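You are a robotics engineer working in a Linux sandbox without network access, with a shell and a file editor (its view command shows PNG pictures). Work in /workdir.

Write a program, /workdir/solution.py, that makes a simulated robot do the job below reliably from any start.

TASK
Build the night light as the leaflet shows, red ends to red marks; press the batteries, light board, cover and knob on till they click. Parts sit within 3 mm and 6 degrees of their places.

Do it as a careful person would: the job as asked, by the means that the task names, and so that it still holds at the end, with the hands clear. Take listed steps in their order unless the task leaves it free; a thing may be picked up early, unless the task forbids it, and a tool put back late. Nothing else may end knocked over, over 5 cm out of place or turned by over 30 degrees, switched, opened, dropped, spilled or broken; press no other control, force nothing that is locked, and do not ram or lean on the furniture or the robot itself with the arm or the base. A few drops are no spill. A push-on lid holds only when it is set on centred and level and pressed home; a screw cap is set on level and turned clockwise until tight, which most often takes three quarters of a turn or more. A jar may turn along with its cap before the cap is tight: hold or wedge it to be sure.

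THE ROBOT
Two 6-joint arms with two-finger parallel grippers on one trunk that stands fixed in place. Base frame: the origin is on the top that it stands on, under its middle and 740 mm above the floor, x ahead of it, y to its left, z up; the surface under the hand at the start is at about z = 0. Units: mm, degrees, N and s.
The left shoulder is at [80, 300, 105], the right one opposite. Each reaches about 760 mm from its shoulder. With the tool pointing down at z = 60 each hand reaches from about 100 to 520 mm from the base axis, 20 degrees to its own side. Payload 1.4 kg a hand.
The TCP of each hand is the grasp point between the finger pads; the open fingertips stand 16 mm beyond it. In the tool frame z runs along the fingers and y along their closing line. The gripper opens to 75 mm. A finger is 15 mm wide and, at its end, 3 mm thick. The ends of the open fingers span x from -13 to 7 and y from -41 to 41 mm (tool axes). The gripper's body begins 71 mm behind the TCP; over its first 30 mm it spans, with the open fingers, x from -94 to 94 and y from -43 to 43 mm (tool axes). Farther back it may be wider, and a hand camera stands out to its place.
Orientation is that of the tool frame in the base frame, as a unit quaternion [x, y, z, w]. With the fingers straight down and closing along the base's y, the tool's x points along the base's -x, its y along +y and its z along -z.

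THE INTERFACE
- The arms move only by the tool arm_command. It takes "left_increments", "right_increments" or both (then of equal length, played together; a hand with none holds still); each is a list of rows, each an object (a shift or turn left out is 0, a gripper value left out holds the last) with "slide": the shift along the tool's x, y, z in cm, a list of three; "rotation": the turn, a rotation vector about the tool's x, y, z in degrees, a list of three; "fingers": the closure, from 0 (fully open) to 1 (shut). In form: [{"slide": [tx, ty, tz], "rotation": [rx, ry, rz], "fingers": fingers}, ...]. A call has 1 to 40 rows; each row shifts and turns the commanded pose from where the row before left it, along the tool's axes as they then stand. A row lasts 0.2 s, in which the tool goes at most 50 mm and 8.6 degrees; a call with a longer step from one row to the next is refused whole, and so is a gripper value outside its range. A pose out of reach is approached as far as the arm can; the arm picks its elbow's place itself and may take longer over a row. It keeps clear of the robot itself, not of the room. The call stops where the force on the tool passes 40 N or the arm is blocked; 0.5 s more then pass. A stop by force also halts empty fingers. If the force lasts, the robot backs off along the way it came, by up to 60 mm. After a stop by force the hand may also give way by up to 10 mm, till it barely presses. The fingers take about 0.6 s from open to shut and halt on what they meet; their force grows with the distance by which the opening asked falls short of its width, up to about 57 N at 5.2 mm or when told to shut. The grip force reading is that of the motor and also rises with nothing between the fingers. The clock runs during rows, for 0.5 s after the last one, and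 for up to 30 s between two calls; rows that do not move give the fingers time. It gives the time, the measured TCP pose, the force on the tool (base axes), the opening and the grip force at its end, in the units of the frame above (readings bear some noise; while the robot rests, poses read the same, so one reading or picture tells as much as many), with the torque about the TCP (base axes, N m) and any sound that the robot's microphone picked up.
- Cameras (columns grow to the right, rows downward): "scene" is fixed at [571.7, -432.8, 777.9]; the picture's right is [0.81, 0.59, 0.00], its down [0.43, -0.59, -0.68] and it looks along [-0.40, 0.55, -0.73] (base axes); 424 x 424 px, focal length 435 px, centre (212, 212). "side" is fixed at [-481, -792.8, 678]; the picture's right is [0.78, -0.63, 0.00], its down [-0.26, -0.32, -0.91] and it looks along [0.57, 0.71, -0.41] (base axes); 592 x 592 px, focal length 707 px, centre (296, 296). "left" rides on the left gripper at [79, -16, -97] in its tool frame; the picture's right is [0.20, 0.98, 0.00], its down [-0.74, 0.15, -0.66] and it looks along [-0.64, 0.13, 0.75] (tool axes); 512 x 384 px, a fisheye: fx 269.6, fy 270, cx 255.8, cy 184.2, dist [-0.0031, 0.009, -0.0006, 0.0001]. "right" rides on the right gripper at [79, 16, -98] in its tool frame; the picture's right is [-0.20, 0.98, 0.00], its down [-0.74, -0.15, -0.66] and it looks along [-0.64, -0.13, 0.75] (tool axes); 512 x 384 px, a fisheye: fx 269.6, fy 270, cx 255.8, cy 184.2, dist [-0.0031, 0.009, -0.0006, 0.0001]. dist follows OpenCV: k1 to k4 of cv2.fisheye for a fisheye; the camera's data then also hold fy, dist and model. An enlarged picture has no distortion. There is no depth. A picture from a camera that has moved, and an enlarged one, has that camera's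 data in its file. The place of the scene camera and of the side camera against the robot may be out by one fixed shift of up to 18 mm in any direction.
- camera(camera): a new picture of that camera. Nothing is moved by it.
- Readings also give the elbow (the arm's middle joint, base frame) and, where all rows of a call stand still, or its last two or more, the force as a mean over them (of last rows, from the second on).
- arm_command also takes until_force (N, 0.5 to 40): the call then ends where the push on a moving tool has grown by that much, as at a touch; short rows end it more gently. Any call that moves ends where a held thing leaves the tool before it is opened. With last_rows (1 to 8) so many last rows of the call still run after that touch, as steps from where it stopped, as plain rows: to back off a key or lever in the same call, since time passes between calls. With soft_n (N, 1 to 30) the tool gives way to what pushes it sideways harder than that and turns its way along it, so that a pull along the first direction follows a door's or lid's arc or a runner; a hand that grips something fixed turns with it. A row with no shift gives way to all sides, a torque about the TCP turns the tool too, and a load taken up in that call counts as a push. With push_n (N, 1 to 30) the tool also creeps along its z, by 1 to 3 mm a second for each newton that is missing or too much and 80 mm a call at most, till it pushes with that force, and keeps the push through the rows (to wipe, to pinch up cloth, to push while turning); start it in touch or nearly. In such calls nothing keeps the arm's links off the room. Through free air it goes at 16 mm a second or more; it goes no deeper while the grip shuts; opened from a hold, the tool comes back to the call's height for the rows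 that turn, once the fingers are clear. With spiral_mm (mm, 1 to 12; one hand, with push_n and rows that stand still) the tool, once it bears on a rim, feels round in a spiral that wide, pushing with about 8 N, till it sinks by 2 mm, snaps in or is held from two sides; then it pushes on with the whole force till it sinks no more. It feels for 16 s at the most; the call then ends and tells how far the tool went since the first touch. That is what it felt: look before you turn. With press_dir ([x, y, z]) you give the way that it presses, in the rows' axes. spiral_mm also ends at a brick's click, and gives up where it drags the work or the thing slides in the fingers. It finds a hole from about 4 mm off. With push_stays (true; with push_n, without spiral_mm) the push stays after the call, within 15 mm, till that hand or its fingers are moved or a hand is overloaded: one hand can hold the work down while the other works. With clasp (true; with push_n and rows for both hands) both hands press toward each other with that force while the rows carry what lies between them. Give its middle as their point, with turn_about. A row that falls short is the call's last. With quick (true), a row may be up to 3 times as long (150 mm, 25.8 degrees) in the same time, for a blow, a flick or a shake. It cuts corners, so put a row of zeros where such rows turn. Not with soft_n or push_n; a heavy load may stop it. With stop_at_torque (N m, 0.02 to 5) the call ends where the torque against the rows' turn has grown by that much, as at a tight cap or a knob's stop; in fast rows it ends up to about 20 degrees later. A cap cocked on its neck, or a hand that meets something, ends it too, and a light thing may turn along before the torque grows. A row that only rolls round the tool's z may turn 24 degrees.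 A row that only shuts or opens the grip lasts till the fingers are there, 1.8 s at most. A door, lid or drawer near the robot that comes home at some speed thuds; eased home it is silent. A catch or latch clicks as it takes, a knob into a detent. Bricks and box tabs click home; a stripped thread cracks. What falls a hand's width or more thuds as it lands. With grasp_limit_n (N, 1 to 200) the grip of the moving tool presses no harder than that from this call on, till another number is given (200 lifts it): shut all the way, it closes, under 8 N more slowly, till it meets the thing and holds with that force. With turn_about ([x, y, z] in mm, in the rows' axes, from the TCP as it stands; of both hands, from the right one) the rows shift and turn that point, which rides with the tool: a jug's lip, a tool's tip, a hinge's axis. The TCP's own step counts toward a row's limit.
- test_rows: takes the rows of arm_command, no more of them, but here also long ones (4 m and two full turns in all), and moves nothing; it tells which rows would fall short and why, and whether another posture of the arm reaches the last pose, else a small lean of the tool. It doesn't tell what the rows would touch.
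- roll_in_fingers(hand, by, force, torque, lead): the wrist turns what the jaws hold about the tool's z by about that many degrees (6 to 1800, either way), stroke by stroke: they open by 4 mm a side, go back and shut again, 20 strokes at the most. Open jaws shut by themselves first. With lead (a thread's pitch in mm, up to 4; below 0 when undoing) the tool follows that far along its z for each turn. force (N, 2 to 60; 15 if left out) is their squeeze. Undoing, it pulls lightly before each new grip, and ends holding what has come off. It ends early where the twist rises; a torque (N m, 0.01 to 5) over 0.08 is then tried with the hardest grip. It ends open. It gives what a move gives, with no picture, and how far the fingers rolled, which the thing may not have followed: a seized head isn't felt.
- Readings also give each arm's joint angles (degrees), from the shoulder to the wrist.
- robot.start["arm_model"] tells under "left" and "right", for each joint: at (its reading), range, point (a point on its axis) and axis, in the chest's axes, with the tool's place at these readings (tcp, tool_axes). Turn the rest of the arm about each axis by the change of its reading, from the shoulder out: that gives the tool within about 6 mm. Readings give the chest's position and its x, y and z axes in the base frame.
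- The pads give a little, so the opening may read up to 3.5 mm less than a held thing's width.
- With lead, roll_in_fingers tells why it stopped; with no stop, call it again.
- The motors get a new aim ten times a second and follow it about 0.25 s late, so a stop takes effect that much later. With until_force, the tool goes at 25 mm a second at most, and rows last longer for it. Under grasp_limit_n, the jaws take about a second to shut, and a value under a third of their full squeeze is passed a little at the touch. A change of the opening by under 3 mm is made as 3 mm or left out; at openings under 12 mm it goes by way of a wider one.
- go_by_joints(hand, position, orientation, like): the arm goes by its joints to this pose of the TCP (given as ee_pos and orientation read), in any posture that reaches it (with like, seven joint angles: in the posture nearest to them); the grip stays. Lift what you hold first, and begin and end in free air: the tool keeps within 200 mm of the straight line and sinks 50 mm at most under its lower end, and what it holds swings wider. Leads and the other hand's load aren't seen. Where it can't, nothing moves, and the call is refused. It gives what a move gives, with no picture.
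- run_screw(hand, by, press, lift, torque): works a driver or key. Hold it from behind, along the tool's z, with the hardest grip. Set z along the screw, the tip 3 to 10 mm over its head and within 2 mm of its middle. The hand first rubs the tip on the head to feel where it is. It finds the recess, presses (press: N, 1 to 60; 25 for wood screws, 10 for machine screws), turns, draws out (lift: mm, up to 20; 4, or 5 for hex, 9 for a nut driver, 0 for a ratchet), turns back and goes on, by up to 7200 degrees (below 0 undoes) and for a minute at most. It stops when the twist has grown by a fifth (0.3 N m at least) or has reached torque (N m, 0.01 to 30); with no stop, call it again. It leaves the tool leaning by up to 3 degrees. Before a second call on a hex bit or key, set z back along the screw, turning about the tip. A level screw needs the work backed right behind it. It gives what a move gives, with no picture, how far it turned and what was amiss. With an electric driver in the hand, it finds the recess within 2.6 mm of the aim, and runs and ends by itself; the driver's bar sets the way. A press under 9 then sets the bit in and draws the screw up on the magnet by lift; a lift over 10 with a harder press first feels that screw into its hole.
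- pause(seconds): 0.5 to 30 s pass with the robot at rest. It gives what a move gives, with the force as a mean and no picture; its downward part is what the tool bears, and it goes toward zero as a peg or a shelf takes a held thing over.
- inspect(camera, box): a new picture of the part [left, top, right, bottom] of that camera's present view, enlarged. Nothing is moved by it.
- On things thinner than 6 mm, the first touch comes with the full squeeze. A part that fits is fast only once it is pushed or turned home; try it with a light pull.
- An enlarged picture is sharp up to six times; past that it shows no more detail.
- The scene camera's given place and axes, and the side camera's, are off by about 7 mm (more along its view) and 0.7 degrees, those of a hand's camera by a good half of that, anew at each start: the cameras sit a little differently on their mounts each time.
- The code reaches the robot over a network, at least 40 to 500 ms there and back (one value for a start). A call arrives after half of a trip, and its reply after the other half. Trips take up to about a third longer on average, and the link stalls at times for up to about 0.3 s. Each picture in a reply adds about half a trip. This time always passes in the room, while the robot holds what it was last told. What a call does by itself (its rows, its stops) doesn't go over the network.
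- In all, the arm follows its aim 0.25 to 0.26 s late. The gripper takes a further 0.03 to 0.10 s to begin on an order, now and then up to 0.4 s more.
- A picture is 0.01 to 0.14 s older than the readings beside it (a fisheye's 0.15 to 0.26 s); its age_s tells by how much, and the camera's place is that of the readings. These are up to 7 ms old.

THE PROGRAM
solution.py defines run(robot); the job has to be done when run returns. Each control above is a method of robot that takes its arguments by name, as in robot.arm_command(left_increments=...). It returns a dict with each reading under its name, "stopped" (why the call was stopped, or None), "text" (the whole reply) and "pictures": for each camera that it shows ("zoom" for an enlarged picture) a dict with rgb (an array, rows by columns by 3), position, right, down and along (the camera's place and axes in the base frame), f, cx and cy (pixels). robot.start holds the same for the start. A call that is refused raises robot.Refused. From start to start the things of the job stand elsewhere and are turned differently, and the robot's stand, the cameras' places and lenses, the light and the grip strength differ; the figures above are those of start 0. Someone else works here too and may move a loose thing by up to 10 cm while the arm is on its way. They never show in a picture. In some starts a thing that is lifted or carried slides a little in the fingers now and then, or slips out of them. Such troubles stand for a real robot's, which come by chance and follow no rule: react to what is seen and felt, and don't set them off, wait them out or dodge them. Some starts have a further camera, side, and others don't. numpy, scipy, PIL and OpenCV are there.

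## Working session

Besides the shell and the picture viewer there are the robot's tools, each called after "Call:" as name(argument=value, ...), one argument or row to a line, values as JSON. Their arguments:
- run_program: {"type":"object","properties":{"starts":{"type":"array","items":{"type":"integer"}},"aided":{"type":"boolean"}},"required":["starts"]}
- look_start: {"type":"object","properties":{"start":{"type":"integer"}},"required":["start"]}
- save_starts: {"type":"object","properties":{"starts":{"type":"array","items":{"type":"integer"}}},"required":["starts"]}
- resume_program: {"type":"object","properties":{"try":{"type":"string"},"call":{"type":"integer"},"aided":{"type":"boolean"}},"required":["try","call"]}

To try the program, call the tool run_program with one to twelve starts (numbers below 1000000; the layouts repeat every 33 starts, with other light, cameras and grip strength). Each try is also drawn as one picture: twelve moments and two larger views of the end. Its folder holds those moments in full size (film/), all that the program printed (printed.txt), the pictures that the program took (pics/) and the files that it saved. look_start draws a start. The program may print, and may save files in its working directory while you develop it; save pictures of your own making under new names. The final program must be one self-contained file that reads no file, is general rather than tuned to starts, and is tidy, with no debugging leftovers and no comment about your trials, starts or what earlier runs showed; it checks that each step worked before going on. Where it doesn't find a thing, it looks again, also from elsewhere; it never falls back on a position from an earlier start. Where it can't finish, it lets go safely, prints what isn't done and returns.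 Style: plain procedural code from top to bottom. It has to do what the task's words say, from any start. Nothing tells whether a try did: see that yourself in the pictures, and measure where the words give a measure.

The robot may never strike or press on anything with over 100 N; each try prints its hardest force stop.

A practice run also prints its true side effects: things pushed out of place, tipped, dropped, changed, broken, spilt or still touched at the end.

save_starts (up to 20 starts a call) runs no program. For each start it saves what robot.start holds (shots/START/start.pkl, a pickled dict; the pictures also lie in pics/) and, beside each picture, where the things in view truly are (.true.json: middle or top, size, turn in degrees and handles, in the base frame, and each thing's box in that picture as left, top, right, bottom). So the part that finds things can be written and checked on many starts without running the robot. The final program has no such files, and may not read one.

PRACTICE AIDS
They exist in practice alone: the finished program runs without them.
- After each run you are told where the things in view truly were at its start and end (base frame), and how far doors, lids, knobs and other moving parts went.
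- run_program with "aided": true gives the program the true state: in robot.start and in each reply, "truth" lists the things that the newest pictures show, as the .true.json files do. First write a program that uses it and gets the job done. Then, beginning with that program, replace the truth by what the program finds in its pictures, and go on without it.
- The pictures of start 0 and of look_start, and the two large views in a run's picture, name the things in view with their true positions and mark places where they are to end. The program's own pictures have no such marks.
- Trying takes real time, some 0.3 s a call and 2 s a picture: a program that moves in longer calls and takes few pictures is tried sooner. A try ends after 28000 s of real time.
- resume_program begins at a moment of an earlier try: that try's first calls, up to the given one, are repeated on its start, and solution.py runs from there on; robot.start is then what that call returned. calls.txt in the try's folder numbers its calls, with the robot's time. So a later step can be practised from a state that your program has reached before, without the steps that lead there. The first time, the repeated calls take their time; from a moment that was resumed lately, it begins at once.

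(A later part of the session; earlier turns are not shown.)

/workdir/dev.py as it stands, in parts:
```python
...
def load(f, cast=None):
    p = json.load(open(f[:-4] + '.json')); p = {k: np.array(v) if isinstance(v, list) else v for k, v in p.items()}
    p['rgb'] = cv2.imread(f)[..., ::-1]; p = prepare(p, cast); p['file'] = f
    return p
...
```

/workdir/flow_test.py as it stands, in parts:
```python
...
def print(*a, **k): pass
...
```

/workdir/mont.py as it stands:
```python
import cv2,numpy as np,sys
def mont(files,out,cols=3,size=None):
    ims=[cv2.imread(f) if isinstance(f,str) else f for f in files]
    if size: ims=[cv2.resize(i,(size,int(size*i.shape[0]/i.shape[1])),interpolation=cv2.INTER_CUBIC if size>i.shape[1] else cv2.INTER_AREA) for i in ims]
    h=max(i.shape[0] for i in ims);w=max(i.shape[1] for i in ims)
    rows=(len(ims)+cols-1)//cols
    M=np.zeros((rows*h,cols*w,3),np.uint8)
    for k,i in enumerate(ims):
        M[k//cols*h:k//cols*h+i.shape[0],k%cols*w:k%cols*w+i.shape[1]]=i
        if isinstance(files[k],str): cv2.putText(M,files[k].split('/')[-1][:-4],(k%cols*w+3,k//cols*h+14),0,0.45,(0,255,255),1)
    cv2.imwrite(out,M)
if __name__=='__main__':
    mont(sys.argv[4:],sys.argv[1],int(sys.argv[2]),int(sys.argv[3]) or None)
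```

```bash
cd /workdir; sed -n 60,130p runs/049_start116/said.txt; echo ------; sed -n 70,130p runs/049_start112/said.txt; cat lib/90_run.py; sed -n 255,290p lib/58_search.py
```

```text
[77 169s]   mark rest [275. 225.] 0.85
[78 169s]   #14 found 0.88 True rest share 0.94 n 117 odd 2 moved [  0.2   1.4   0.2   0.5   1.2 -13.6]
[80 174s]   leaflet right 0.89 [591.9 -94.9   4.9]
[82 178s]   mark rack [229.2 239.5] 0.10
[84 181s]   mark rack [ 310.2 -428.7] 0.18
[84 181s]   mark rack [223.3 217.5] 0.15
[87 190s]   mark rack [ 294.5 -431.4] 0.10
[87 190s]   mark rack [278.6 217. ] 0.08
[89 194s]   mark rack [ 303.9 -424.8] 0.12
[89 194s]   mark rack [-135.3  -93.9] 0.08
[92 205s]   mark rack [254.9 228.4] 0.07
[94 210s]   mark rack [252.5 215.9] 0.04
[96 211s]   mark rack [246.8 210.6] 0.04
[99 220s]   mark rack [297.3 182.2] 0.08
[102 228s]   mark rack [ 271.8 -401.5] 0.13
[104 232s]   mark rack [286.2 199.8] 0.07
[107 241s]   mark rack [172.8 -22.7] 0.07
[107 241s]   mark rack [-86.4  83.1] 0.06
[110 250s]   mark rack [ 360.1 -462.7] 0.12
[110 250s]   mark rack [ 465.3 -805.7] 0.07
[112 260s]   mark rack [261.1 241. ] 0.09
[112 260s]   mark rack [-145.1   76.8] 0.06
[115 271s]   mark rack [-146.9 -603. ] 0.11
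[115 271s]   mark rack [-142.6 -438.5] 0.08
[118 278s]   mark rack [ 296.7 -410.8] 0.25
[119 278s]   #15 found 0.72 True rack share 0.91 n 354 odd 1 moved [  4.9 -33.2  -1.6  -0.2   0.6   8.4]
[119 278s] ===== first battery left score 3 False out [0. 0. 1.] pitch 0
[122 289s]   #16 observe first battery share 1.00 n 45 odd 4 moved [ 9.3 -6.3 -2.4  5.1 -1.   0.7]
[124 295s]   #17 UNSEEN first battery share 0.00 n 0 odd -1 moved [ 0.  0.  0.  0. -0. -0.]
[126 300s]   #18 UNSEEN first battery share 0.00 n 0 odd -1 moved [ 0. -0.  0. -0.  0. -0.]
[126 300s] SETBACK the first battery is not where it was
[128 302s]   mark first battery [315.6 351.6] 0.65
[129 302s]   #19 found 0.83 True first battery share 0.84 n 96 odd 0 moved [ 0.8 -0.6  0.6  0.5 -1.1 -5.4]
[129 302s] ===== first battery left score 3 False out [0. 0. 1.] pitch 0
[131 307s]   #20 observe first battery share 0.89 n 99 odd 1 moved [ 1.7  1.2 -0.4 -0.1 -0.1 -0.4]
[133 312s]   #21 observe first battery share 0.94 n 116 odd 2 moved [ 0.5  0.2 -1.3 -0.8 -0.   0.6]
[135 314s]   #22 observe first battery share 0.97 n 145 odd 2 moved [ 0.1  0.4  0.7 -1.4 -0.1  0.2]
[137 317s] closed first battery 12.7 [-0.5 -0.5 -0.5 -0.1  0.  -0. ]
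[139 320s]   #23 held first battery share 0.89 n 76 odd -1 moved [-0.2 -0.   0.3 -0.2 -0.  -0. ]
[139 320s] halt first battery [290.8  94.9   7.4]
[141 328s]   #24 held first battery share 0.90 n 77 odd -1 moved [ 0.  -0.1  0.  -0.2 -0.1  0.1]
[152 344s]   #25 observe first battery share 0.94 n 72 odd 3 moved [ 0.4  3.5  1.6 -0.4 -1.  -0. ]
[152 344s] ===== first battery right score 141 True out [0. 0. 1.] pitch 10
[155 355s]   #26 observe first battery share 0.94 n 88 odd 8 moved [-3.8 -1.1 -1.7  0.5 -0.3 -0.2]
[157 359s]   #27 observe first battery share 0.95 n 121 odd 11 moved [-1.3  2.4  3.7 -0.7  0.4 -0.4]
[159 360s]   #28 observe first battery share 0.94 n 140 odd 10 moved [-1.6  1.1 -0.4 -0.7  0.1 -0.3]
[162 365s] closed first battery 12.7 [ 0.1 -0.2 -0.4  0.2  0.1  0. ]
[164 367s]   #29 held first battery share 0.85 n 80 odd -1 moved [-0.5  0.2 -0.3  0.5 -0.3 -0.3]
[166 373s]   #30 observe base share 0.93 n 333 odd 1 moved [ 0.1 -0.6 -0.5 -0.2  0.4 -0.1]
[167 373s]   #31 held first battery share 0.90 n 83 odd -1 moved [ 0.2  0.1  0.2  0.4 -0.2 -0.2]
[169 376s]   #32 observe base share 0.84 n 289 odd 0 moved [-0.1  0.3  0.1 -0.  -0.1  0.1]
[174 382s]     unsettled [-0.3 -0.8 -1.6  0.2  0.   0.2]
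[174 382s] try first battery base (0, 0) 0
[175 384s] down first battery [-0.7  0.7  4.7  0.3  0.3  0.1] [-0.2  0.5  2.6]
[177 388s]   pressed 11 True [ 0.7  0.2 10.8]
[182 395s]   #33 observe first battery share 0.86 n 100 odd 1 moved [ 0.7 -0.3  0.4 -0.7 -0.6  0.2]
[182 395s] ===== second battery left score 3 False out [0. 0. 1.] pitch 0
[185 406s]   #34 observe second battery share 0.93 n 113 odd 3 moved [-1.3 -2.2  0.8 -0.4 -0.6 -0. ]
[189 413s]     unsettled [ 0.2 -1.3  0.9  0.1 -0.3  0.1]
[190 414s] closed second battery 12.7 [ 0.1  0.8  0.6 -0.3  0.1  0.1]
[192 416s]   #35 held second battery share 1.00 n 86 odd -1 moved [ 0.5 -0.1  1.5 -0.  -0.2  0.1]
[192 416s] halt second battery [280.1 149.8   7.4]
[194 424s]   #36 held second battery share 0.85 n 73 odd -1 moved [-0.1 -0.  -0.2 -0.  -0.2 -0. ]
[205 439s]   #37 observe second battery share 0.92 n 96 odd 3 moved [ 1.8  3.8  0.8  1.1 -1.1  0.5]
[205 439s] ===== second battery right score 134 True out [0. 0. 1.] pitch 5
[208 453s]   #38 observe second battery share 1.00 n 126 odd 4 moved [ 2.2  1.1  0.4 -0.1  1.6 -0.5]
[210 454s]   #39 observe second battery share 0.99 n 144 odd 2 moved [-0.2 -0.2 -0.6 -0.   0.7 -0.3]
[214 460s] closed second battery 12.7 [ 0.3  0.  -0.2 -0.  -0.1  0.2]
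[216 462s]   #40 held second battery share 0.80 n 67 odd -1 moved [-0.5 -0.2 -0.1 -0.1  0.3 -0.3]
[219 475s]   #41 observe base share 0.89 n 362 odd 3 moved [-0.  -0.4 -0.7 -0.5 -0.5  0.2]
[220 475s]   #42 held second battery share 0.98 n 85 odd -1 moved [-0.5 -0.1  0.6 -0.4  0.8 -0.4]
------
[70 182s]   mark rack [-145.6   79.2] 0.04
[72 188s]   mark rack [ 276.  -393.9] 0.20
[72 188s]   mark rack [ 192.3 -812.7] 0.05
[74 195s]   mark rack [-116.8 -530.5] 0.08
[74 195s]   mark rack [-124.9 -316.6] 0.07
[76 205s]   mark rack [288.7  96. ] 0.09
[76 205s]   mark rack [337.4 149.4] 0.05
[78 209s]   mark rack [305.3  64.9] 0.06
[78 209s]   mark rack [389.  212.5] 0.06
[80 215s]   mark rest [ 190.1 -364.8] 0.36
[81 215s]   #20 found 0.46 False rest share 0.49 n 54 odd -1 moved [-0.2  1.  -1.1  8.8  6.   1.2]
[81 215s]   mark rest [ 187.9 -362.9] 0.35
[82 215s]   #21 found 0.43 False rest share 0.50 n 53 odd -1 moved [ -3.4  -4.5  -3.9  11.2   5.7 -11.8]
[84 221s]   mark rest [410.7 195.8] 0.62
[85 221s]   mark rest [328.  141.8] 0.17
[87 225s]   mark rest [420. 205.] 0.76
[88 225s]   #22 found 0.86 True rest share 0.80 n 99 odd 2 moved [-1.1  0.8  1.9  0.6 -1.6 -3.9]
[90 233s]   leaflet right 0.88 [ 627.3 -149.8   10.6]
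[92 238s]   mark rack [285.3 102. ] 0.10
[92 238s]   mark rack [ 334.7 -345.8] 0.07
[94 244s]   mark rack [ 246.7 -386.9] 0.41
[95 244s]   #23 found 0.51 False rack share 0.68 n 232 odd -1 moved [-1.3 -7.3 -2.2 -0.5  0.2  8.9]
[95 244s]   mark rack [ 385.1 -484.2] 0.15
[97 251s]   mark rack [ 264.4 -370.3] 0.20
[98 251s]   mark rack [308.1 180.9] 0.05
[100 258s]   mark rack [ 286.6 -398.3] 0.19
[103 270s]   mark rack [ 289.6 -401.7] 0.15
[103 270s]   mark rack [ 648.  -916.1] 0.10
[105 278s]   mark rack [ 284.3 -388.2] 0.22
[106 278s]   mark rack [331.5 117.2] 0.07
[108 283s]   mark rack [ 232.8 -372.9] 0.63
[109 283s]   #24 found 0.65 True rack share 0.86 n 139 odd 2 moved [ 5.6  8.5 -6.9 -0.8  0.5  9.2]
[109 283s] ===== first battery right score 134 True out [0. 0. 1.] pitch 20
[111 293s]   #25 observe first battery share 0.99 n 71 odd 3 moved [ 2.5 -2.8 -1.3  0.2  1.5 -0.6]
[113 298s]   #26 observe first battery share 1.00 n 80 odd 2 moved [-1.   2.  -0.8 -0.   0.8 -0.1]
[115 304s] closed first battery 12.6 [-0.5 -0.2 -0.   0.  -0.1 -0. ]
[117 306s]   #27 held first battery share 0.78 n 69 odd -1 moved [ 0.5 -0.2 -0.3  0.1  0.3 -0.2]
[119 313s]   #28 observe base share 0.83 n 335 odd 1 moved [ 0.1 -0.1  1.5 -0.1 -0.2 -0.3]
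[120 313s]   #29 held first battery share 0.87 n 77 odd -1 moved [-0.4 -0.1  0.2  0.1  0.2 -0.2]
[122 317s]   #30 observe base share 0.83 n 336 odd 0 moved [-0.2 -0.1  0.5  0.1 -0.  -0.1]
[122 317s] try first battery base (0, 0) 0
[123 320s] down first battery [0.1 0.  4.7 0.1 0.1 0.1] [-0.9 -0.5  4.2]
[125 325s]   pressed 11 True [1.3 0.6 8.7]
[130 333s]   #31 observe first battery share 0.93 n 103 odd 1 moved [-0.9  0.   0.3 -0.5 -0.1  0. ]
[130 333s] ===== second battery right score 146 True out [0. 0. 1.] pitch 0
[132 340s]   #32 UNSEEN second battery share 0.00 n 0 odd -1 moved [ 0.  0. -0. -0.  0.  0.]
[132 340s] SETBACK the second battery is not where it was
[136 347s]   mark second battery [352.4 237.7] 0.58
[137 347s]   #33 found 0.75 True second battery share 0.82 n 54 odd 5 moved [-0.8  1.3  0.   0.   7.1 -9.2]
[137 347s] ===== second battery left score 3 False out [0. 0. 1.] pitch 0
[140 356s]   #34 observe second battery share 0.99 n 78 odd 14 moved [ 24.1 -17.8  -5.1  -0.6   4.5   0.4]
[142 360s]   #35 observe second battery share 0.92 n 109 odd 7 moved [ 1.5 -1.8  1.2  1.2 -1.8 -0.2]
[146 368s]     unsettled [ 0.7  0.1  1.3 -0.   0.1  0.1]
[147 370s] closed second battery 13.0 [ 1.   1.7  1.4 -0.5  0.3 -0. ]
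[149 372s]   #36 held second battery share 0.91 n 82 odd -1 moved [ 0.9 -0.1  1.8 -1.  -1.2  0.1]
[149 372s] halt second battery [ 139.7 -122.2    7.4]
[152 386s]   #37 held second battery share 0.89 n 80 odd -1 moved [-0.1 -0.1 -0.2 -0.6 -0.1  0.3]
[163 406s]   #38 observe second battery share 0.94 n 74 odd 1 moved [ 1.3 -0.4  3.8 -0.5 -1.7  0.2]
[163 406s] ===== second battery right score 146 True out [0. 0. 1.] pitch 0
[167 424s]   MOVED? second battery 32.58476239035444
[167 424s]   #39 observe second battery share 0.98 n 95 odd 32 moved [-1.7  2.5 -4.5 -0.7  0.3 -1.2]
# ---------------------------------------------------------------- the job

def begin(robot):
    """All that the program knows and keeps up to date."""
    job = {"robot": robot, "random": np.random.default_rng(0), "pressed": False, "clicked": False, "last seen": {}, "anchors": {},
           "fitted": dict(RACKED), "goals": dict(PLACES),
           "state": np.zeros(44 + 6 * len(MODELS)), "doubt": np.diag(np.r_[ARM_SPREAD, ARM_SPREAD, np.zeros(6 * len(MODELS))] ** 2),
           "arms": {hand: {"holds": None, "tried": [], "looked from": np.zeros(6)} for hand in SIDE}}
    take_readings(job, robot.start)
    for hand, arm in job["arms"].items():
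        lens = prepare(robot.start["pictures"].get(hand) or robot.camera(camera=hand)["pictures"][hand])
        arm.update(aim=arm["q"], droop=np.zeros(6), lens=lens, tone=lens["tone"], mount=inv(arm["read"]) @ lens["camera"])
    job["known ground"] = np.array([T[:2, 3] for hand, arm in job["arms"].items()
                                    for T in (FOOT[hand], FOOT[hand] @ shift(-70, -30 * SIDE[hand]), arm["read"])])
    return job


def raise_hand(job, hand):
    """Up and back, where nothing on the table can be met."""
    arm = job["arms"][hand]
    q = arm["q"]
    outward = turn(Z, q[0]) @ turn(Y, -15) @ turn(Z, -q[0])
    lifted = shift(z=70) @ pose(outward[:3, :3] @ arm["read"][:3, :3], arm["read"][:3, 3])
    if not (glide(job, hand, lifted, 20.0) and swing(job, hand, [np.r_[q[0], PARKED[hand][1:5], q[5]]])):
        raise Trouble("the " + hand + " arm is blocked")


def run(robot):
    job = begin(robot)
    try:
        for hand in SIDE:
            raise_hand(job, hand)
            if not find_mount(job, hand) and park(job, hand):
                find_mount(job, hand)
        survey(job)
        KEEP(job, 'surveyed')
        for name in PLACES:
            fit_part(job, name)
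        for _ in range(2):
            amiss = panel_amiss(job)
            if amiss is None:
                break
            make_room(job, amiss)
            for name in PANELS:
                fit_part(job, name)
    except (Trouble, robot.Refused) as trouble:
        print("Stopped:", trouble)
    for hand, arm in job["arms"].items():
        try:
            if arm["holds"]:
                let_go(job, hand)
            park(job, hand)
        except (Setback, robot.Refused) as setback:
            print("While clearing up:", setback)
    left = [name for name in PLACES if anchor_of(job, name)[0] != anchor_of(job, "base")[0]]
    print("Not fitted: " + ", ".join(left) if left else "The night light is built.")
                weights[name] *= see_standing(job, hand, pic, name)
            if name in PLACES and name in job["last seen"] and name not in job["anchors"]:
                see_fallen(job, hand, pic, name)
    return all(name in job["anchors"] for name in names)


def look_at(job, hand, name, distance=230):
    """Go to another place from which the hand's camera shows a known thing, and observe it."""
    points, eye = MODELS[name]["points"], camera_pose(job, hand)[:3, 3]
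    corners = apply(thing_pose(job, name), box(*zip(points.min(0), points.max(0))))

    def favour(eyes):
        return ramp(length(eyes - eye), 40, 140) * (0.02 + unhidden(job, name, eyes) ** 2)

    if choose_view(job, hand, corners, np.ones(8), distance, favour) is None:
        return False
    if name == "leaflet":
        renew_left_over(job, hand)
        return see_leaflet(job, hand, overview(job, hand))
    return observe(job, hand, name)


def nearer_hand(T):
    return "left" if T[1, 3] > 0 else "right"


def survey(job):
    """Find all the things on the table."""
    find_leaflet(job)
    if not search(job, ["leaflet"]):
        raise Trouble("the leaflet was not found")
    search(job, [name for name in MARKS if name != "rest"])
    search(job, ["rest"], looks=4)
    any(look_at(job, nearer_hand(thing_pose(job, "leaflet")), "leaflet", 450) for _ in range(3))
```

```bash
cd /workdir; cat lib/57_looking.py; ls shots/17/pics shots/13/pics
```

```text
# ---------------------------------------------------------------- looking with a hand's camera

def zoom(job, hand, points, rim=10.0):
    """An enlarged picture that holds these points of the camera's frame, as far as they are in view."""
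    lens = job["arms"][hand]["lens"]
    uv = project(lens, points)
    low, high = np.clip(uv.min(0) - rim, 0, lens["size"]), np.clip(uv.max(0) + rim, 0, lens["size"])
    side = np.clip(max(high - low), 56, 300)
    corner = np.clip((low + high - side) / 2, 0, lens["size"] - side)
    reply = job["robot"].inspect(camera=hand, box=[int(v) for v in (*corner, *(corner + side))])
    pic = prepare(reply["pictures"]["zoom"], job["arms"][hand]["tone"])
    pic["hand"] = model_of(hand_solids(job["arms"][hand]["opening"])), inv(job["arms"][hand]["mount"])
    return pic


def in_sight(job, hand, pic, but):
    """The shapes that the hand's camera may show, in its frame, save the named ones."""
    arm, back = job["arms"][hand], inv(camera_pose(job, hand))
    things = {name: back @ T for name, T in thing_poses(job).items()}
    if arm["holds"]:
        things[arm["holds"]] = inv(arm["mount"]) @ arm["grip"]
    scene = [pic["hand"]]
    for name, T in things.items():
        uv = project(pic, apply(T, BULK[name]["points"]))
        if name not in but and T[2, 3] > 0 and (uv.max(0) > 0).all() and (uv.min(0) < pic["size"]).all():
            scene.append((MODELS[name], T))
    return scene


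def pixel_doubt(pic, model, T, doubt):
    """By how many pixels the outline may be off."""
    corners = box(*zip(model["points"].min(0), model["points"].max(0)))
    moves = apply(T @ nudge(np.linalg.cholesky(doubt).T), corners)
    return float(np.median(length(length(project(pic, moves) - project(pic, apply(T, corners))).T)))


def fit_near(pic, model, T, doubt, others):
    """Fit a shape that is expected at T."""
    off = pixel_doubt(pic, model, T, doubt)
    wide = doubt * 4 + spread(0.5, 0.3)
    fits = [fit_pose(pic, model, T, wide, others, reaches=(14, 10, 8, 5, 4, 3) if off > 3 else (8, 6, 4, 3))]
    if off > 6 or fits[0]["share"] < 0.7:
        start = match_colours(pic, model, T, others, min(3 * off + 10, 150))[1]
        fits.append(fit_pose(pic, model, start, wide, others, T, (18, 14, 10, 8, 5, 4, 3, 3)))
    return max(fits, key=lambda fit: fit["share"] * fit["count"] ** 0.3)


def sighted(fit):
    return fit["share"] > 0.55 and fit["count"] >= 20


def shape_of(job, name):
    """What a thing is told by, and the names of all that this takes in. Panels throw shadows that look like the cover's slots."""
    if name == "rack":
        return whole(job, name), [part for part in MODELS if anchor_of(job, part)[0] == name]
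    shaded = name == "cover" and any(anchor_of(job, panel)[0] == name for panel in PANELS)
    return PLAIN_COVER if shaded else MODELS[name], [name]


def observe(job, hand, name):
    """Look at a thing where it is expected and take in what is seen. Gives the fit if it was there, or close by."""
    renew_left_over(job, hand)
    T, slopes = predict(job, hand, name, job["state"])
    doubt = slopes @ job["doubt"] @ slopes.T + play_of(job, name)
    model, parts = shape_of(job, name)
    pic = zoom(job, hand, apply(T, model["points"]), 8 + 2 * pixel_doubt(job["arms"][hand]["lens"], model, T, doubt))
    others = in_sight(job, hand, pic, parts)
    fit = fit_near(pic, model, T, doubt, others)
    seen = sighted(fit) and believe(job, hand, name, fit, 30)
    if sighted(fit) and not seen and name in job["anchors"]:
        SAY(job, '  MOVED?', name, fit["oddness"])
        loosen(job, name, 15, 10)
        seen = believe(job, hand, name, fit)
    TRACE(job, "observe" if seen else "UNSEEN", model, pic, T, fit, others, name)
    return {**fit, "miss": gap(T, fit["pose"])} if seen else None


def between_pads(grip, meant):
    """The pose nearest to grip that a thing taken at the pose meant can have: it can only slide and turn on the pads."""
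    return PAD @ nudge(gap(PAD, grip @ inv(meant) @ PAD) * (1, 0, 1, 0, 1, 0)) @ inv(PAD) @ meant


def fit_held(pic, name, grip, mount, others, down):
    """The pose of a thing in the fingers: about as before, unless it is clearly seen to have slid on the pads, most likely down.

    A panel shows edge-on, so its plane is taken from the pads."""
    slopes = gap(grip, PAD @ nudge(0.01 * np.eye(6)) @ inv(PAD) @ grip).T / 0.01
    give, first = (0.15, 0.5) if name in PANELS else (0.8, 3.0)

    def fitted(start, mm, reach, lead):
        doubt = slopes @ spread((mm, give, mm), (1.3 * give, 0.65 * mm, 1.3 * give)) @ slopes.T
        fit = fit_pose(pic, MODELS[name], inv(mount) @ start, doubt, others, reaches=np.geomspace(reach, 3, 6))
        off_plane = abs(gap(PAD, mount @ fit["pose"] @ inv(grip) @ PAD)[Y]) / give
        return {**fit, "merit": lead + fit["share"] * (fit["count"] >= 15) - 0.045 * off_plane}

    fits = [fitted(grip, first, reach, 0.13) for reach in (4, 8, 13)]
    if max(fit["merit"] for fit in fits) < 0.95:
        fits += [fitted(PAD @ shift(*down * mm) @ turn(Y, a) @ inv(PAD) @ grip, 3.0, 13, 0) for mm in (-4, 3, 9) for a in (-5, 0, 5)]
    return max(fits, key=lambda fit: fit["merit"])


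def observe_held(job, hand):
    """See how a thing sits in the fingers."""
    arm = job["arms"][hand]
    name, grip = arm["holds"], between_pads(arm["grip"], arm["meant"])
    pic = zoom(job, hand, apply(inv(arm["mount"]) @ grip, MODELS[name]["points"]), 16)
    others = in_sight(job, hand, pic, [name])
    fit = fit_held(pic, name, grip, arm["mount"], others, -tool_pose(job, hand)[Z, :3] * (1, 0, 1))
    TRACE(job, "held", MODELS[name], pic, inv(arm["mount"]) @ grip, fit, others, name)
    if fit["merit"] > 0.58:
        seen = arm["mount"] @ fit["pose"]
        arm["grip"] = between_pads(seen, arm["meant"]) if name in PANELS else seen


def find_mount(job, hand):
    """Find where the camera truly sits on the hand from the outline of the fingers at three openings."""
    arm = job["arms"][hand]
    T, doubt = inv(arm["mount"]), spread(4.5, 0.4)
    for opening in (45, 15, 75):
        set_fingers(job, hand, opening)
        pic = zoom(job, hand, apply(T, box((-20, 6), (-opening / 2 - 12, opening / 2 + 12), (-35, 16))), 18)
        model, _ = pic["hand"]
        body = [(model_of([(box((-94, 20), (-80, 80), (-92, -50)), "dark")]), T)]
        fit = fit_pose(pic, model, T, doubt, body, reaches=(40, 30, 20, 14, 8, 5, 4, 3))
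        TRACE(job, "mount", model, pic, T, fit, body, "hand")
        if fit["share"] > 0.7:
            T, doubt = fit["pose"], fit["doubt"] + spread(0.1, 0.02)
    arm["mount"] = inv(T)
    return doubt[0, 0] < 1


def view_quality(job, hand, q, points, distance):
    """From 0 to 1: how well the hand's camera shows each point from each of the joint angles q."""
    arm = job["arms"][hand]
    camera = true_frames(arm_errors(job, hand), q, hand)[-1] @ arm["mount"]
    local = apply(inv(camera), points)
    uv, far = project(arm["lens"], local), length(local)
    framed = ramp(uv[..., 1], 8, 30) * ramp(uv[..., 1], 165, 140) * ramp(np.abs(uv[..., 0] - 256), 235, 190)
    if arm["holds"]:
        grid = np.stack(np.meshgrid(*(np.arange(0, n, 8) for n in arm["lens"]["size"])), -1)
        met = cast_rays(BULK[arm["holds"]], inv(arm["mount"]) @ arm["grip"], rays(arm["lens"], grid).reshape(-1, 3))[1]
        framed *= sample((met < 0).reshape(grid.shape[:2]).astype(np.float32), uv / 8)
    steep = ramp((camera[:, 2, 3:] - points[:, 2]) / far, 0.35, 0.7)
    return framed * steep / (1 + ((far - distance) / distance) ** 2 * np.where(far > distance, 2.0, 4.0))


def unhidden(job, name, eyes):
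    """The share of a thing's upper half that no other thing hides from each of these places."""
    points, own = apply(thing_pose(job, name), MODELS[name]["points"]), shape_of(job, name)[1]
    points = points[points[:, Z] > points[:, Z].mean()]
    others = [(BULK[other], T) for other, T in thing_poses(job).items() if other not in own]
    return np.mean([colours_along([(model, shift(*-point) @ T) for model, T in others], eyes - point)[0] > 1
                    for point in points[::1 + len(points) // 12]], 0)


def choose_view(job, hand, points, weights, distance, favour=None):
    """Go where the hand's camera shows most of the weighted points. Gives how well it shows each, or None.

    favour(eyes) rates the places of the camera as such."""
    arm, random = job["arms"][hand], job["random"]
    count = 5000
    targets = points[random.choice(len(points), count, p=weights / weights.sum())]
    aims = turn(Z, random.uniform(-180, 180, count)) @ turn(X, random.uniform(0, 55, count)) @ turn(Z, random.uniform(-180, 180, count))
    cameras = shift(*targets.T) @ aims @ DOWN @ shift(z=-distance * random.uniform(0.7, 1.8, count)) @ turn(X, -21)
    q = np.vstack([true_joints(arm_errors(job, hand), cameras @ inv(arm["mount"]), hand),
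                   random.uniform((-110, -55, 40, 20, -35, -100), (110, 45, 140, 84, 35, 100), (count, 6))])
    q = q[joint_room(q) > 4]
    score = view_quality(job, hand, q, targets[:150], distance).mean(1) / (1 + length((q - arm["q"]) * JOINT_TRAVEL) / 1500)
    if favour:
        score *= favour((true_frames(arm_errors(job, hand), q, hand)[-1] @ arm["mount"])[:, :3, 3])
    room, balls = surroundings(job, hand), arm_balls(job, hand)
    order, tries = np.argsort(-score)[:min(1500, np.count_nonzero(score))], 0
    for some in np.split(order, range(100, len(order), 100)):
        for k in some[clearance(job, hand, q[some], balls, room) > 25][:2]:
            if travel(job, hand, q[k]):
                return view_quality(job, hand, q[k][None], points, distance)[0]
            tries += 1
        if tries > 4:
            break
    return None


shots/13/pics:
000_left.json
000_left.png
000_left.true.json
000_right.json
000_right.png
000_right.true.json
000_scene.json
000_scene.png
000_scene.true.json
000_side.json
000_side.png
000_side.true.json

shots/17/pics:
000_left.json
000_left.png
000_left.true.json
000_right.json
000_right.png
000_right.true.json
000_scene.json
000_scene.png
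000_scene.true.json
000_side.json
000_side.png
000_side.true.json
```

```bash
cd /workdir; rm -f v/*.png; python - <<'E'
import json
for s in (17,13):
    d=json.load(open(f'shots/{s}/pics/000_scene.true.json'))
    print(s, json.dumps(d)[:1800])
E
ls runs/049_start116/pics | head -90; ls runs/049_start116; cat lib.py
```

```text
17 {"time_s": 0.0, "things": [{"name": "lamp base", "centre": [348.0, -186.0, 27.0], "size": [150.0, 100.0, 53.0], "yaw": -77.0, "tilt": 0, "foot_top_z": [0.0, 53.0], "box": [181, 284, 262, 365]}, {"name": "wave panel", "centre": [188.0, -426.0, 31.0], "size": [120.0, 4.0, 49.0], "yaw": -81.0, "tilt": 0, "foot_top_z": [6.0, 55.0], "box": [54, 302, 106, 351]}, {"name": "hill panel", "centre": [233.0, -419.0, 43.0], "size": [120.0, 4.0, 73.0], "yaw": -81.0, "tilt": 0, "foot_top_z": [6.0, 79.0], "box": [67, 314, 120, 366]}, {"name": "mountain panel", "centre": [279.0, -412.0, 56.0], "size": [120.0, 4.0, 100.0], "yaw": -81.0, "tilt": 0, "foot_top_z": [6.0, 106.0], "box": [80, 326, 135, 383]}, {"name": "sun panel", "centre": [323.0, -405.0, 70.0], "size": [120.0, 4.0, 128.0], "yaw": -81.0, "tilt": 1, "foot_top_z": [6.0, 134.0], "box": [95, 339, 150, 399]}, {"name": "battery", "centre": [455.0, 208.0, 7.0], "size": [50.0, 14.0, 14.0], "yaw": -147.0, "tilt": 0, "foot_top_z": [0.0, 14.0], "box": [372, 253, 395, 264]}, {"name": "battery", "centre": [222.0, 337.0, 7.0], "size": [50.0, 14.0, 14.0], "yaw": -121.0, "tilt": 0, "foot_top_z": [0.0, 14.0], "box": [335, 171, 355, 178]}, {"name": "light board", "centre": [308.0, 33.0, 8.0], "size": [80.0, 36.0, 15.0], "yaw": -1.0, "tilt": 0, "foot_top_z": [0.0, 15.0], "box": [268, 239, 303, 272]}, {"name": "slotted cover", "centre": [160.0, -14.0, 22.0], "size": [150.0, 100.0, 44.0], "yaw": 152.0, "tilt": 0, "foot_top_z":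 [0.0, 44.0], "box": [204, 193, 256, 255]}, {"name": "dimmer knob", "centre": [367.0, 241.0, 9.0], "size": [22.0, 22.0, 17.0], "yaw": 145.0, "tilt": 0, "foot_top_z": [0.0, 17.0], "box": [358, 221, 369, 232]}, {"name": "battery rest", "centre": [260.0, 230.0, 7.0], "size": [64.0, 80.0, 13.0], "yaw": 0.0, "tilt": 0, "foot_top_
13 {"time_s": 0.0, "things": [{"name": "lamp base", "centre": [267.0, -171.0, 27.0], "size": [150.0, 100.0, 53.0], "yaw": -7.0, "tilt": 0, "foot_top_z": [0.0, 53.0], "box": [179, 175, 245, 241]}, {"name": "wave panel", "centre": [168.0, -358.0, 31.0], "size": [120.0, 4.0, 49.0], "yaw": -106.0, "tilt": 0, "foot_top_z": [6.0, 55.0], "box": [236, 268, 265, 319]}, {"name": "hill panel", "centre": [212.0, -371.0, 43.0], "size": [120.0, 4.0, 73.0], "yaw": -106.0, "tilt": 0, "foot_top_z": [6.0, 79.0], "box": [259, 258, 288, 309]}, {"name": "mountain panel", "centre": [256.0, -383.0, 56.0], "size": [120.0, 4.0, 100.0], "yaw": -106.0, "tilt": 0, "foot_top_z": [6.0, 106.0], "box": [274, 243, 312, 300]}, {"name": "sun panel", "centre": [299.0, -396.0, 70.0], "size": [120.0, 4.0, 128.0], "yaw": -106.0, "tilt": 1, "foot_top_z": [6.0, 134.0], "box": [300, 249, 334, 291]}, {"name": "battery", "centre": [329.0, 239.0, 10.0], "size": [50.0, 14.0, 14.0], "yaw": -143.0, "tilt": 8, "foot_top_z": [0.0, 21.0], "box": [126, 83, 137, 101]}, {"name": "battery", "centre": [448.0, -131.0, 7.0], "size": [50.0, 14.0, 14.0], "yaw": 3.0, "tilt": 0, "foot_top_z": [0.0, 14.0], "box": [259, 146, 278, 162]}, {"name": "light board", "centre": [214.0, 373.0, 8.0], "size": [80.0, 36.0, 15.0], "yaw": 4.0, "tilt": 0, "foot_top_z": [0.0, 15.0], "box": [47, 73, 82, 99]}, {"name": "slotted cover", "centre": [248.0, 85.0, 22.0], "size": [150.0, 100.0, 44.0], "yaw": 86.0, "tilt": 0, "foot_top_z":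 [0.0, 44.0], "box": [106, 108, 179, 175]}, {"name": "dimmer knob", "centre": [82.0, -19.0, 9.0], "size": [22.0, 22.0, 17.0], "yaw": 106.0, "tilt": 0, "foot_top_z": [0.0, 17.0], "box": [103, 202, 114, 215]}, {"name": "battery rest", "centre": [380.0, 217.0, 7.0], "size": [64.0, 80.0, 13.0], "yaw": 16.0, "tilt": 0, "foot_top_z
000_left.json
000_left.png
000_right.json
000_right.png
000_scene.json
000_scene.png
000_side.json
000_side.png
005_zoom.json
005_zoom.png
007_zoom.json
007_zoom.png
009_zoom.json
009_zoom.png
014_zoom.json
014_zoom.png
017_zoom.json
017_zoom.png
019_zoom.json
019_zoom.png
020_scene.json
020_scene.png
024_right.json
024_right.png
025_zoom.json
025_zoom.png
026_zoom.json
026_zoom.png
027_zoom.json
027_zoom.png
028_zoom.json
028_zoom.png
030_zoom.json
030_zoom.png
031_zoom.json
031_zoom.png
035_left.json
035_left.png
039_right.json
039_right.png
042_right.json
042_right.png
045_right.json
045_right.png
047_right.json
047_right.png
050_right.json
050_right.png
052_right.json
052_right.png
053_zoom.json
053_zoom.png
056_right.json
056_right.png
057_zoom.json
057_zoom.png
060_right.json
060_right.png
065_left.json
065_left.png
069_right.json
069_right.png
073_right.json
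073_right.png
076_right.json
076_right.png
078_right.json
078_right.png
081_right.json
081_right.png
082_zoom.json
082_zoom.png
085_right.json
085_right.png
087_right.json
087_right.png
090_right.json
090_right.png
092_right.json
092_right.png
094_right.json
094_right.png
095_zoom.json
095_zoom.png
098_right.json
098_right.png
099_zoom.json
099_zoom.png
101_right.json
101_right.png
calls.txt
film
film.png
log.pkl
pics
printed.txt
said.txt
solution.py
t001.jpg
t002.jpg
t003.jpg
t004.jpg
t005.jpg
t006.jpg
t007.jpg
t008.jpg
t009.jpg
t010.jpg
t011.jpg
t012.jpg
t013.jpg
t014.jpg
t015.jpg
t016.jpg
t017.jpg
t018.jpg
t019.jpg
t020.jpg
t021.jpg
t022.jpg
t023.jpg
t024.jpg
t025.jpg
t026.jpg
t027.jpg
t028.jpg
t029.jpg
t030.jpg
t031.jpg
t032.jpg
t033.jpg
t034.jpg
t035.jpg
t036.jpg
t037.jpg
t038.jpg
t039.jpg
t040.jpg
t041.jpg
t042.jpg
t043.jpg
t044.jpg
t045.jpg
t046.jpg
t047.jpg
t048.jpg
t049.jpg
t050.jpg
t051.jpg
t052.jpg
t053.jpg
t054.jpg
t055.jpg
t056.jpg
t057.jpg
t058.jpg
t059.jpg
t060.jpg
t061.jpg
t062.jpg
t063.jpg
t064.jpg
t065.jpg
t066.jpg
t067.jpg
t068.jpg
t069.jpg
t070.jpg
t071.jpg
t072.jpg
t073.jpg
t074.jpg
t075.jpg
t076.jpg
t077.jpg
t078.jpg
t079.jpg
t080.jpg
t081.jpg
t082.jpg
t083.jpg
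t084.jpg
t085.jpg
t086.jpg
t087.jpg
t088.jpg
t089.jpg
t090.jpg
t091.jpg
t092.jpg
t093.jpg
t094.jpg
t095.jpg
import json, glob, pickle, os, sys, time
for _f in sorted(glob.glob('/workdir/lib/*.py')): exec(compile(open(_f).read(), _f, 'exec'))
from mont import mont
np.set_printoptions(precision=2, suppress=True, linewidth=220)
TRUE = {'lamp base': 'base', 'slotted cover': 'cover', 'panel rack': 'rack', 'light board': 'board', 'battery': 'first battery', 'battery2': 'second battery', 'dimmer knob': 'knob', 'battery rest': 'rest', 'leaflet': 'leaflet', **{p + ' panel': p for p in PANELS}}
def true_pose(t):
    return shift(*t['centre'][:2], t['foot_top_z'][0] + (7.1 if t['name'] == 'battery' else 0)) @ turn(Z, t['yaw'])
def layout(s):
    th = {}
    for f in sorted(glob.glob(f'/workdir/shots/{s % 33}/pics/*.true.json')):
        for t in json.load(open(f))['things']:
            k = t['name']
            if k == 'battery' and 'battery' in th and np.hypot(*(np.array(th['battery']['centre']) - t['centre'])[:2]) > 10: k = 'battery2'
            th[k] = t
    return {TRUE[k]: true_pose(t) for k, t in th.items()}
def SAY(job, *a, only=True): print(*a) if only else None
def TRACE(*a): pass
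def KEEP(*a): pass
def load_job(run, tag):
    L = pickle.load(open(f'/workdir/runs/{run}/log.pkl', 'rb'))
    key = [k for k in L['jobs'] if tag == k[0] or tag == k[1]][0]
    job = {'goals': dict(PLACES), **pickle.loads(L['jobs'][key])}
    for arm in job['arms'].values(): arm.setdefault('tried', [])
    return job, L
_LOGS = {}
def load_trace(run, n):
    """the trace n of a run with its picture"""
    if run not in _LOGS: _LOGS[run] = pickle.load(open(f'/workdir/runs/{run}/log.pkl', 'rb'))
    L = _LOGS[run]
    t = [t for t in L['traces'] if t['n'] == n][0]
    k = sum(e[0] == 'inspect' for e in L['log'][:t['call'] + 1])
    f = sorted(glob.glob(f'/workdir/runs/{run}/pics/*_zoom.png'), key=lambda f: int(os.path.basename(f).split('_')[0]))[k - 1]
    hand = L['log'][t['call']][1]['camera']
    p = dict(L['log'][t['call']][2]['pictures']['zoom'], rgb=cv2.imread(f)[..., ::-1])
    pic = prepare(p, t['tone'])
    pic['hand'] = model_of(hand_solids(t['opening'][hand])), inv(t['mount'][hand])
    others = [pic['hand'] if k == 'hand' else (MODELS[k], P) for k, P in t['others']]
    return t, pic, others, hand
def overlay(pic, model, poses, others):
    im = cv2.cvtColor(np.ascontiguousarray(pic['rgb']), cv2.COLOR_RGB2BGR)
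    for T, c in poses:
        s = outline_samples(pic, model, T, others, 6.0)
        for u, v in project(pic, apply(T, s['P'])): cv2.circle(im, (int(round(u * 8)), int(round(v * 8))), 6, c, -1, cv2.LINE_AA, 3)
    return im
```

```bash
cd /workdir; python mont.py v/a.png 5 400 $(ls runs/049_start116/pics/*_right.png | sort -V | sed -n 2,21p)
```

```text
(no output)
```

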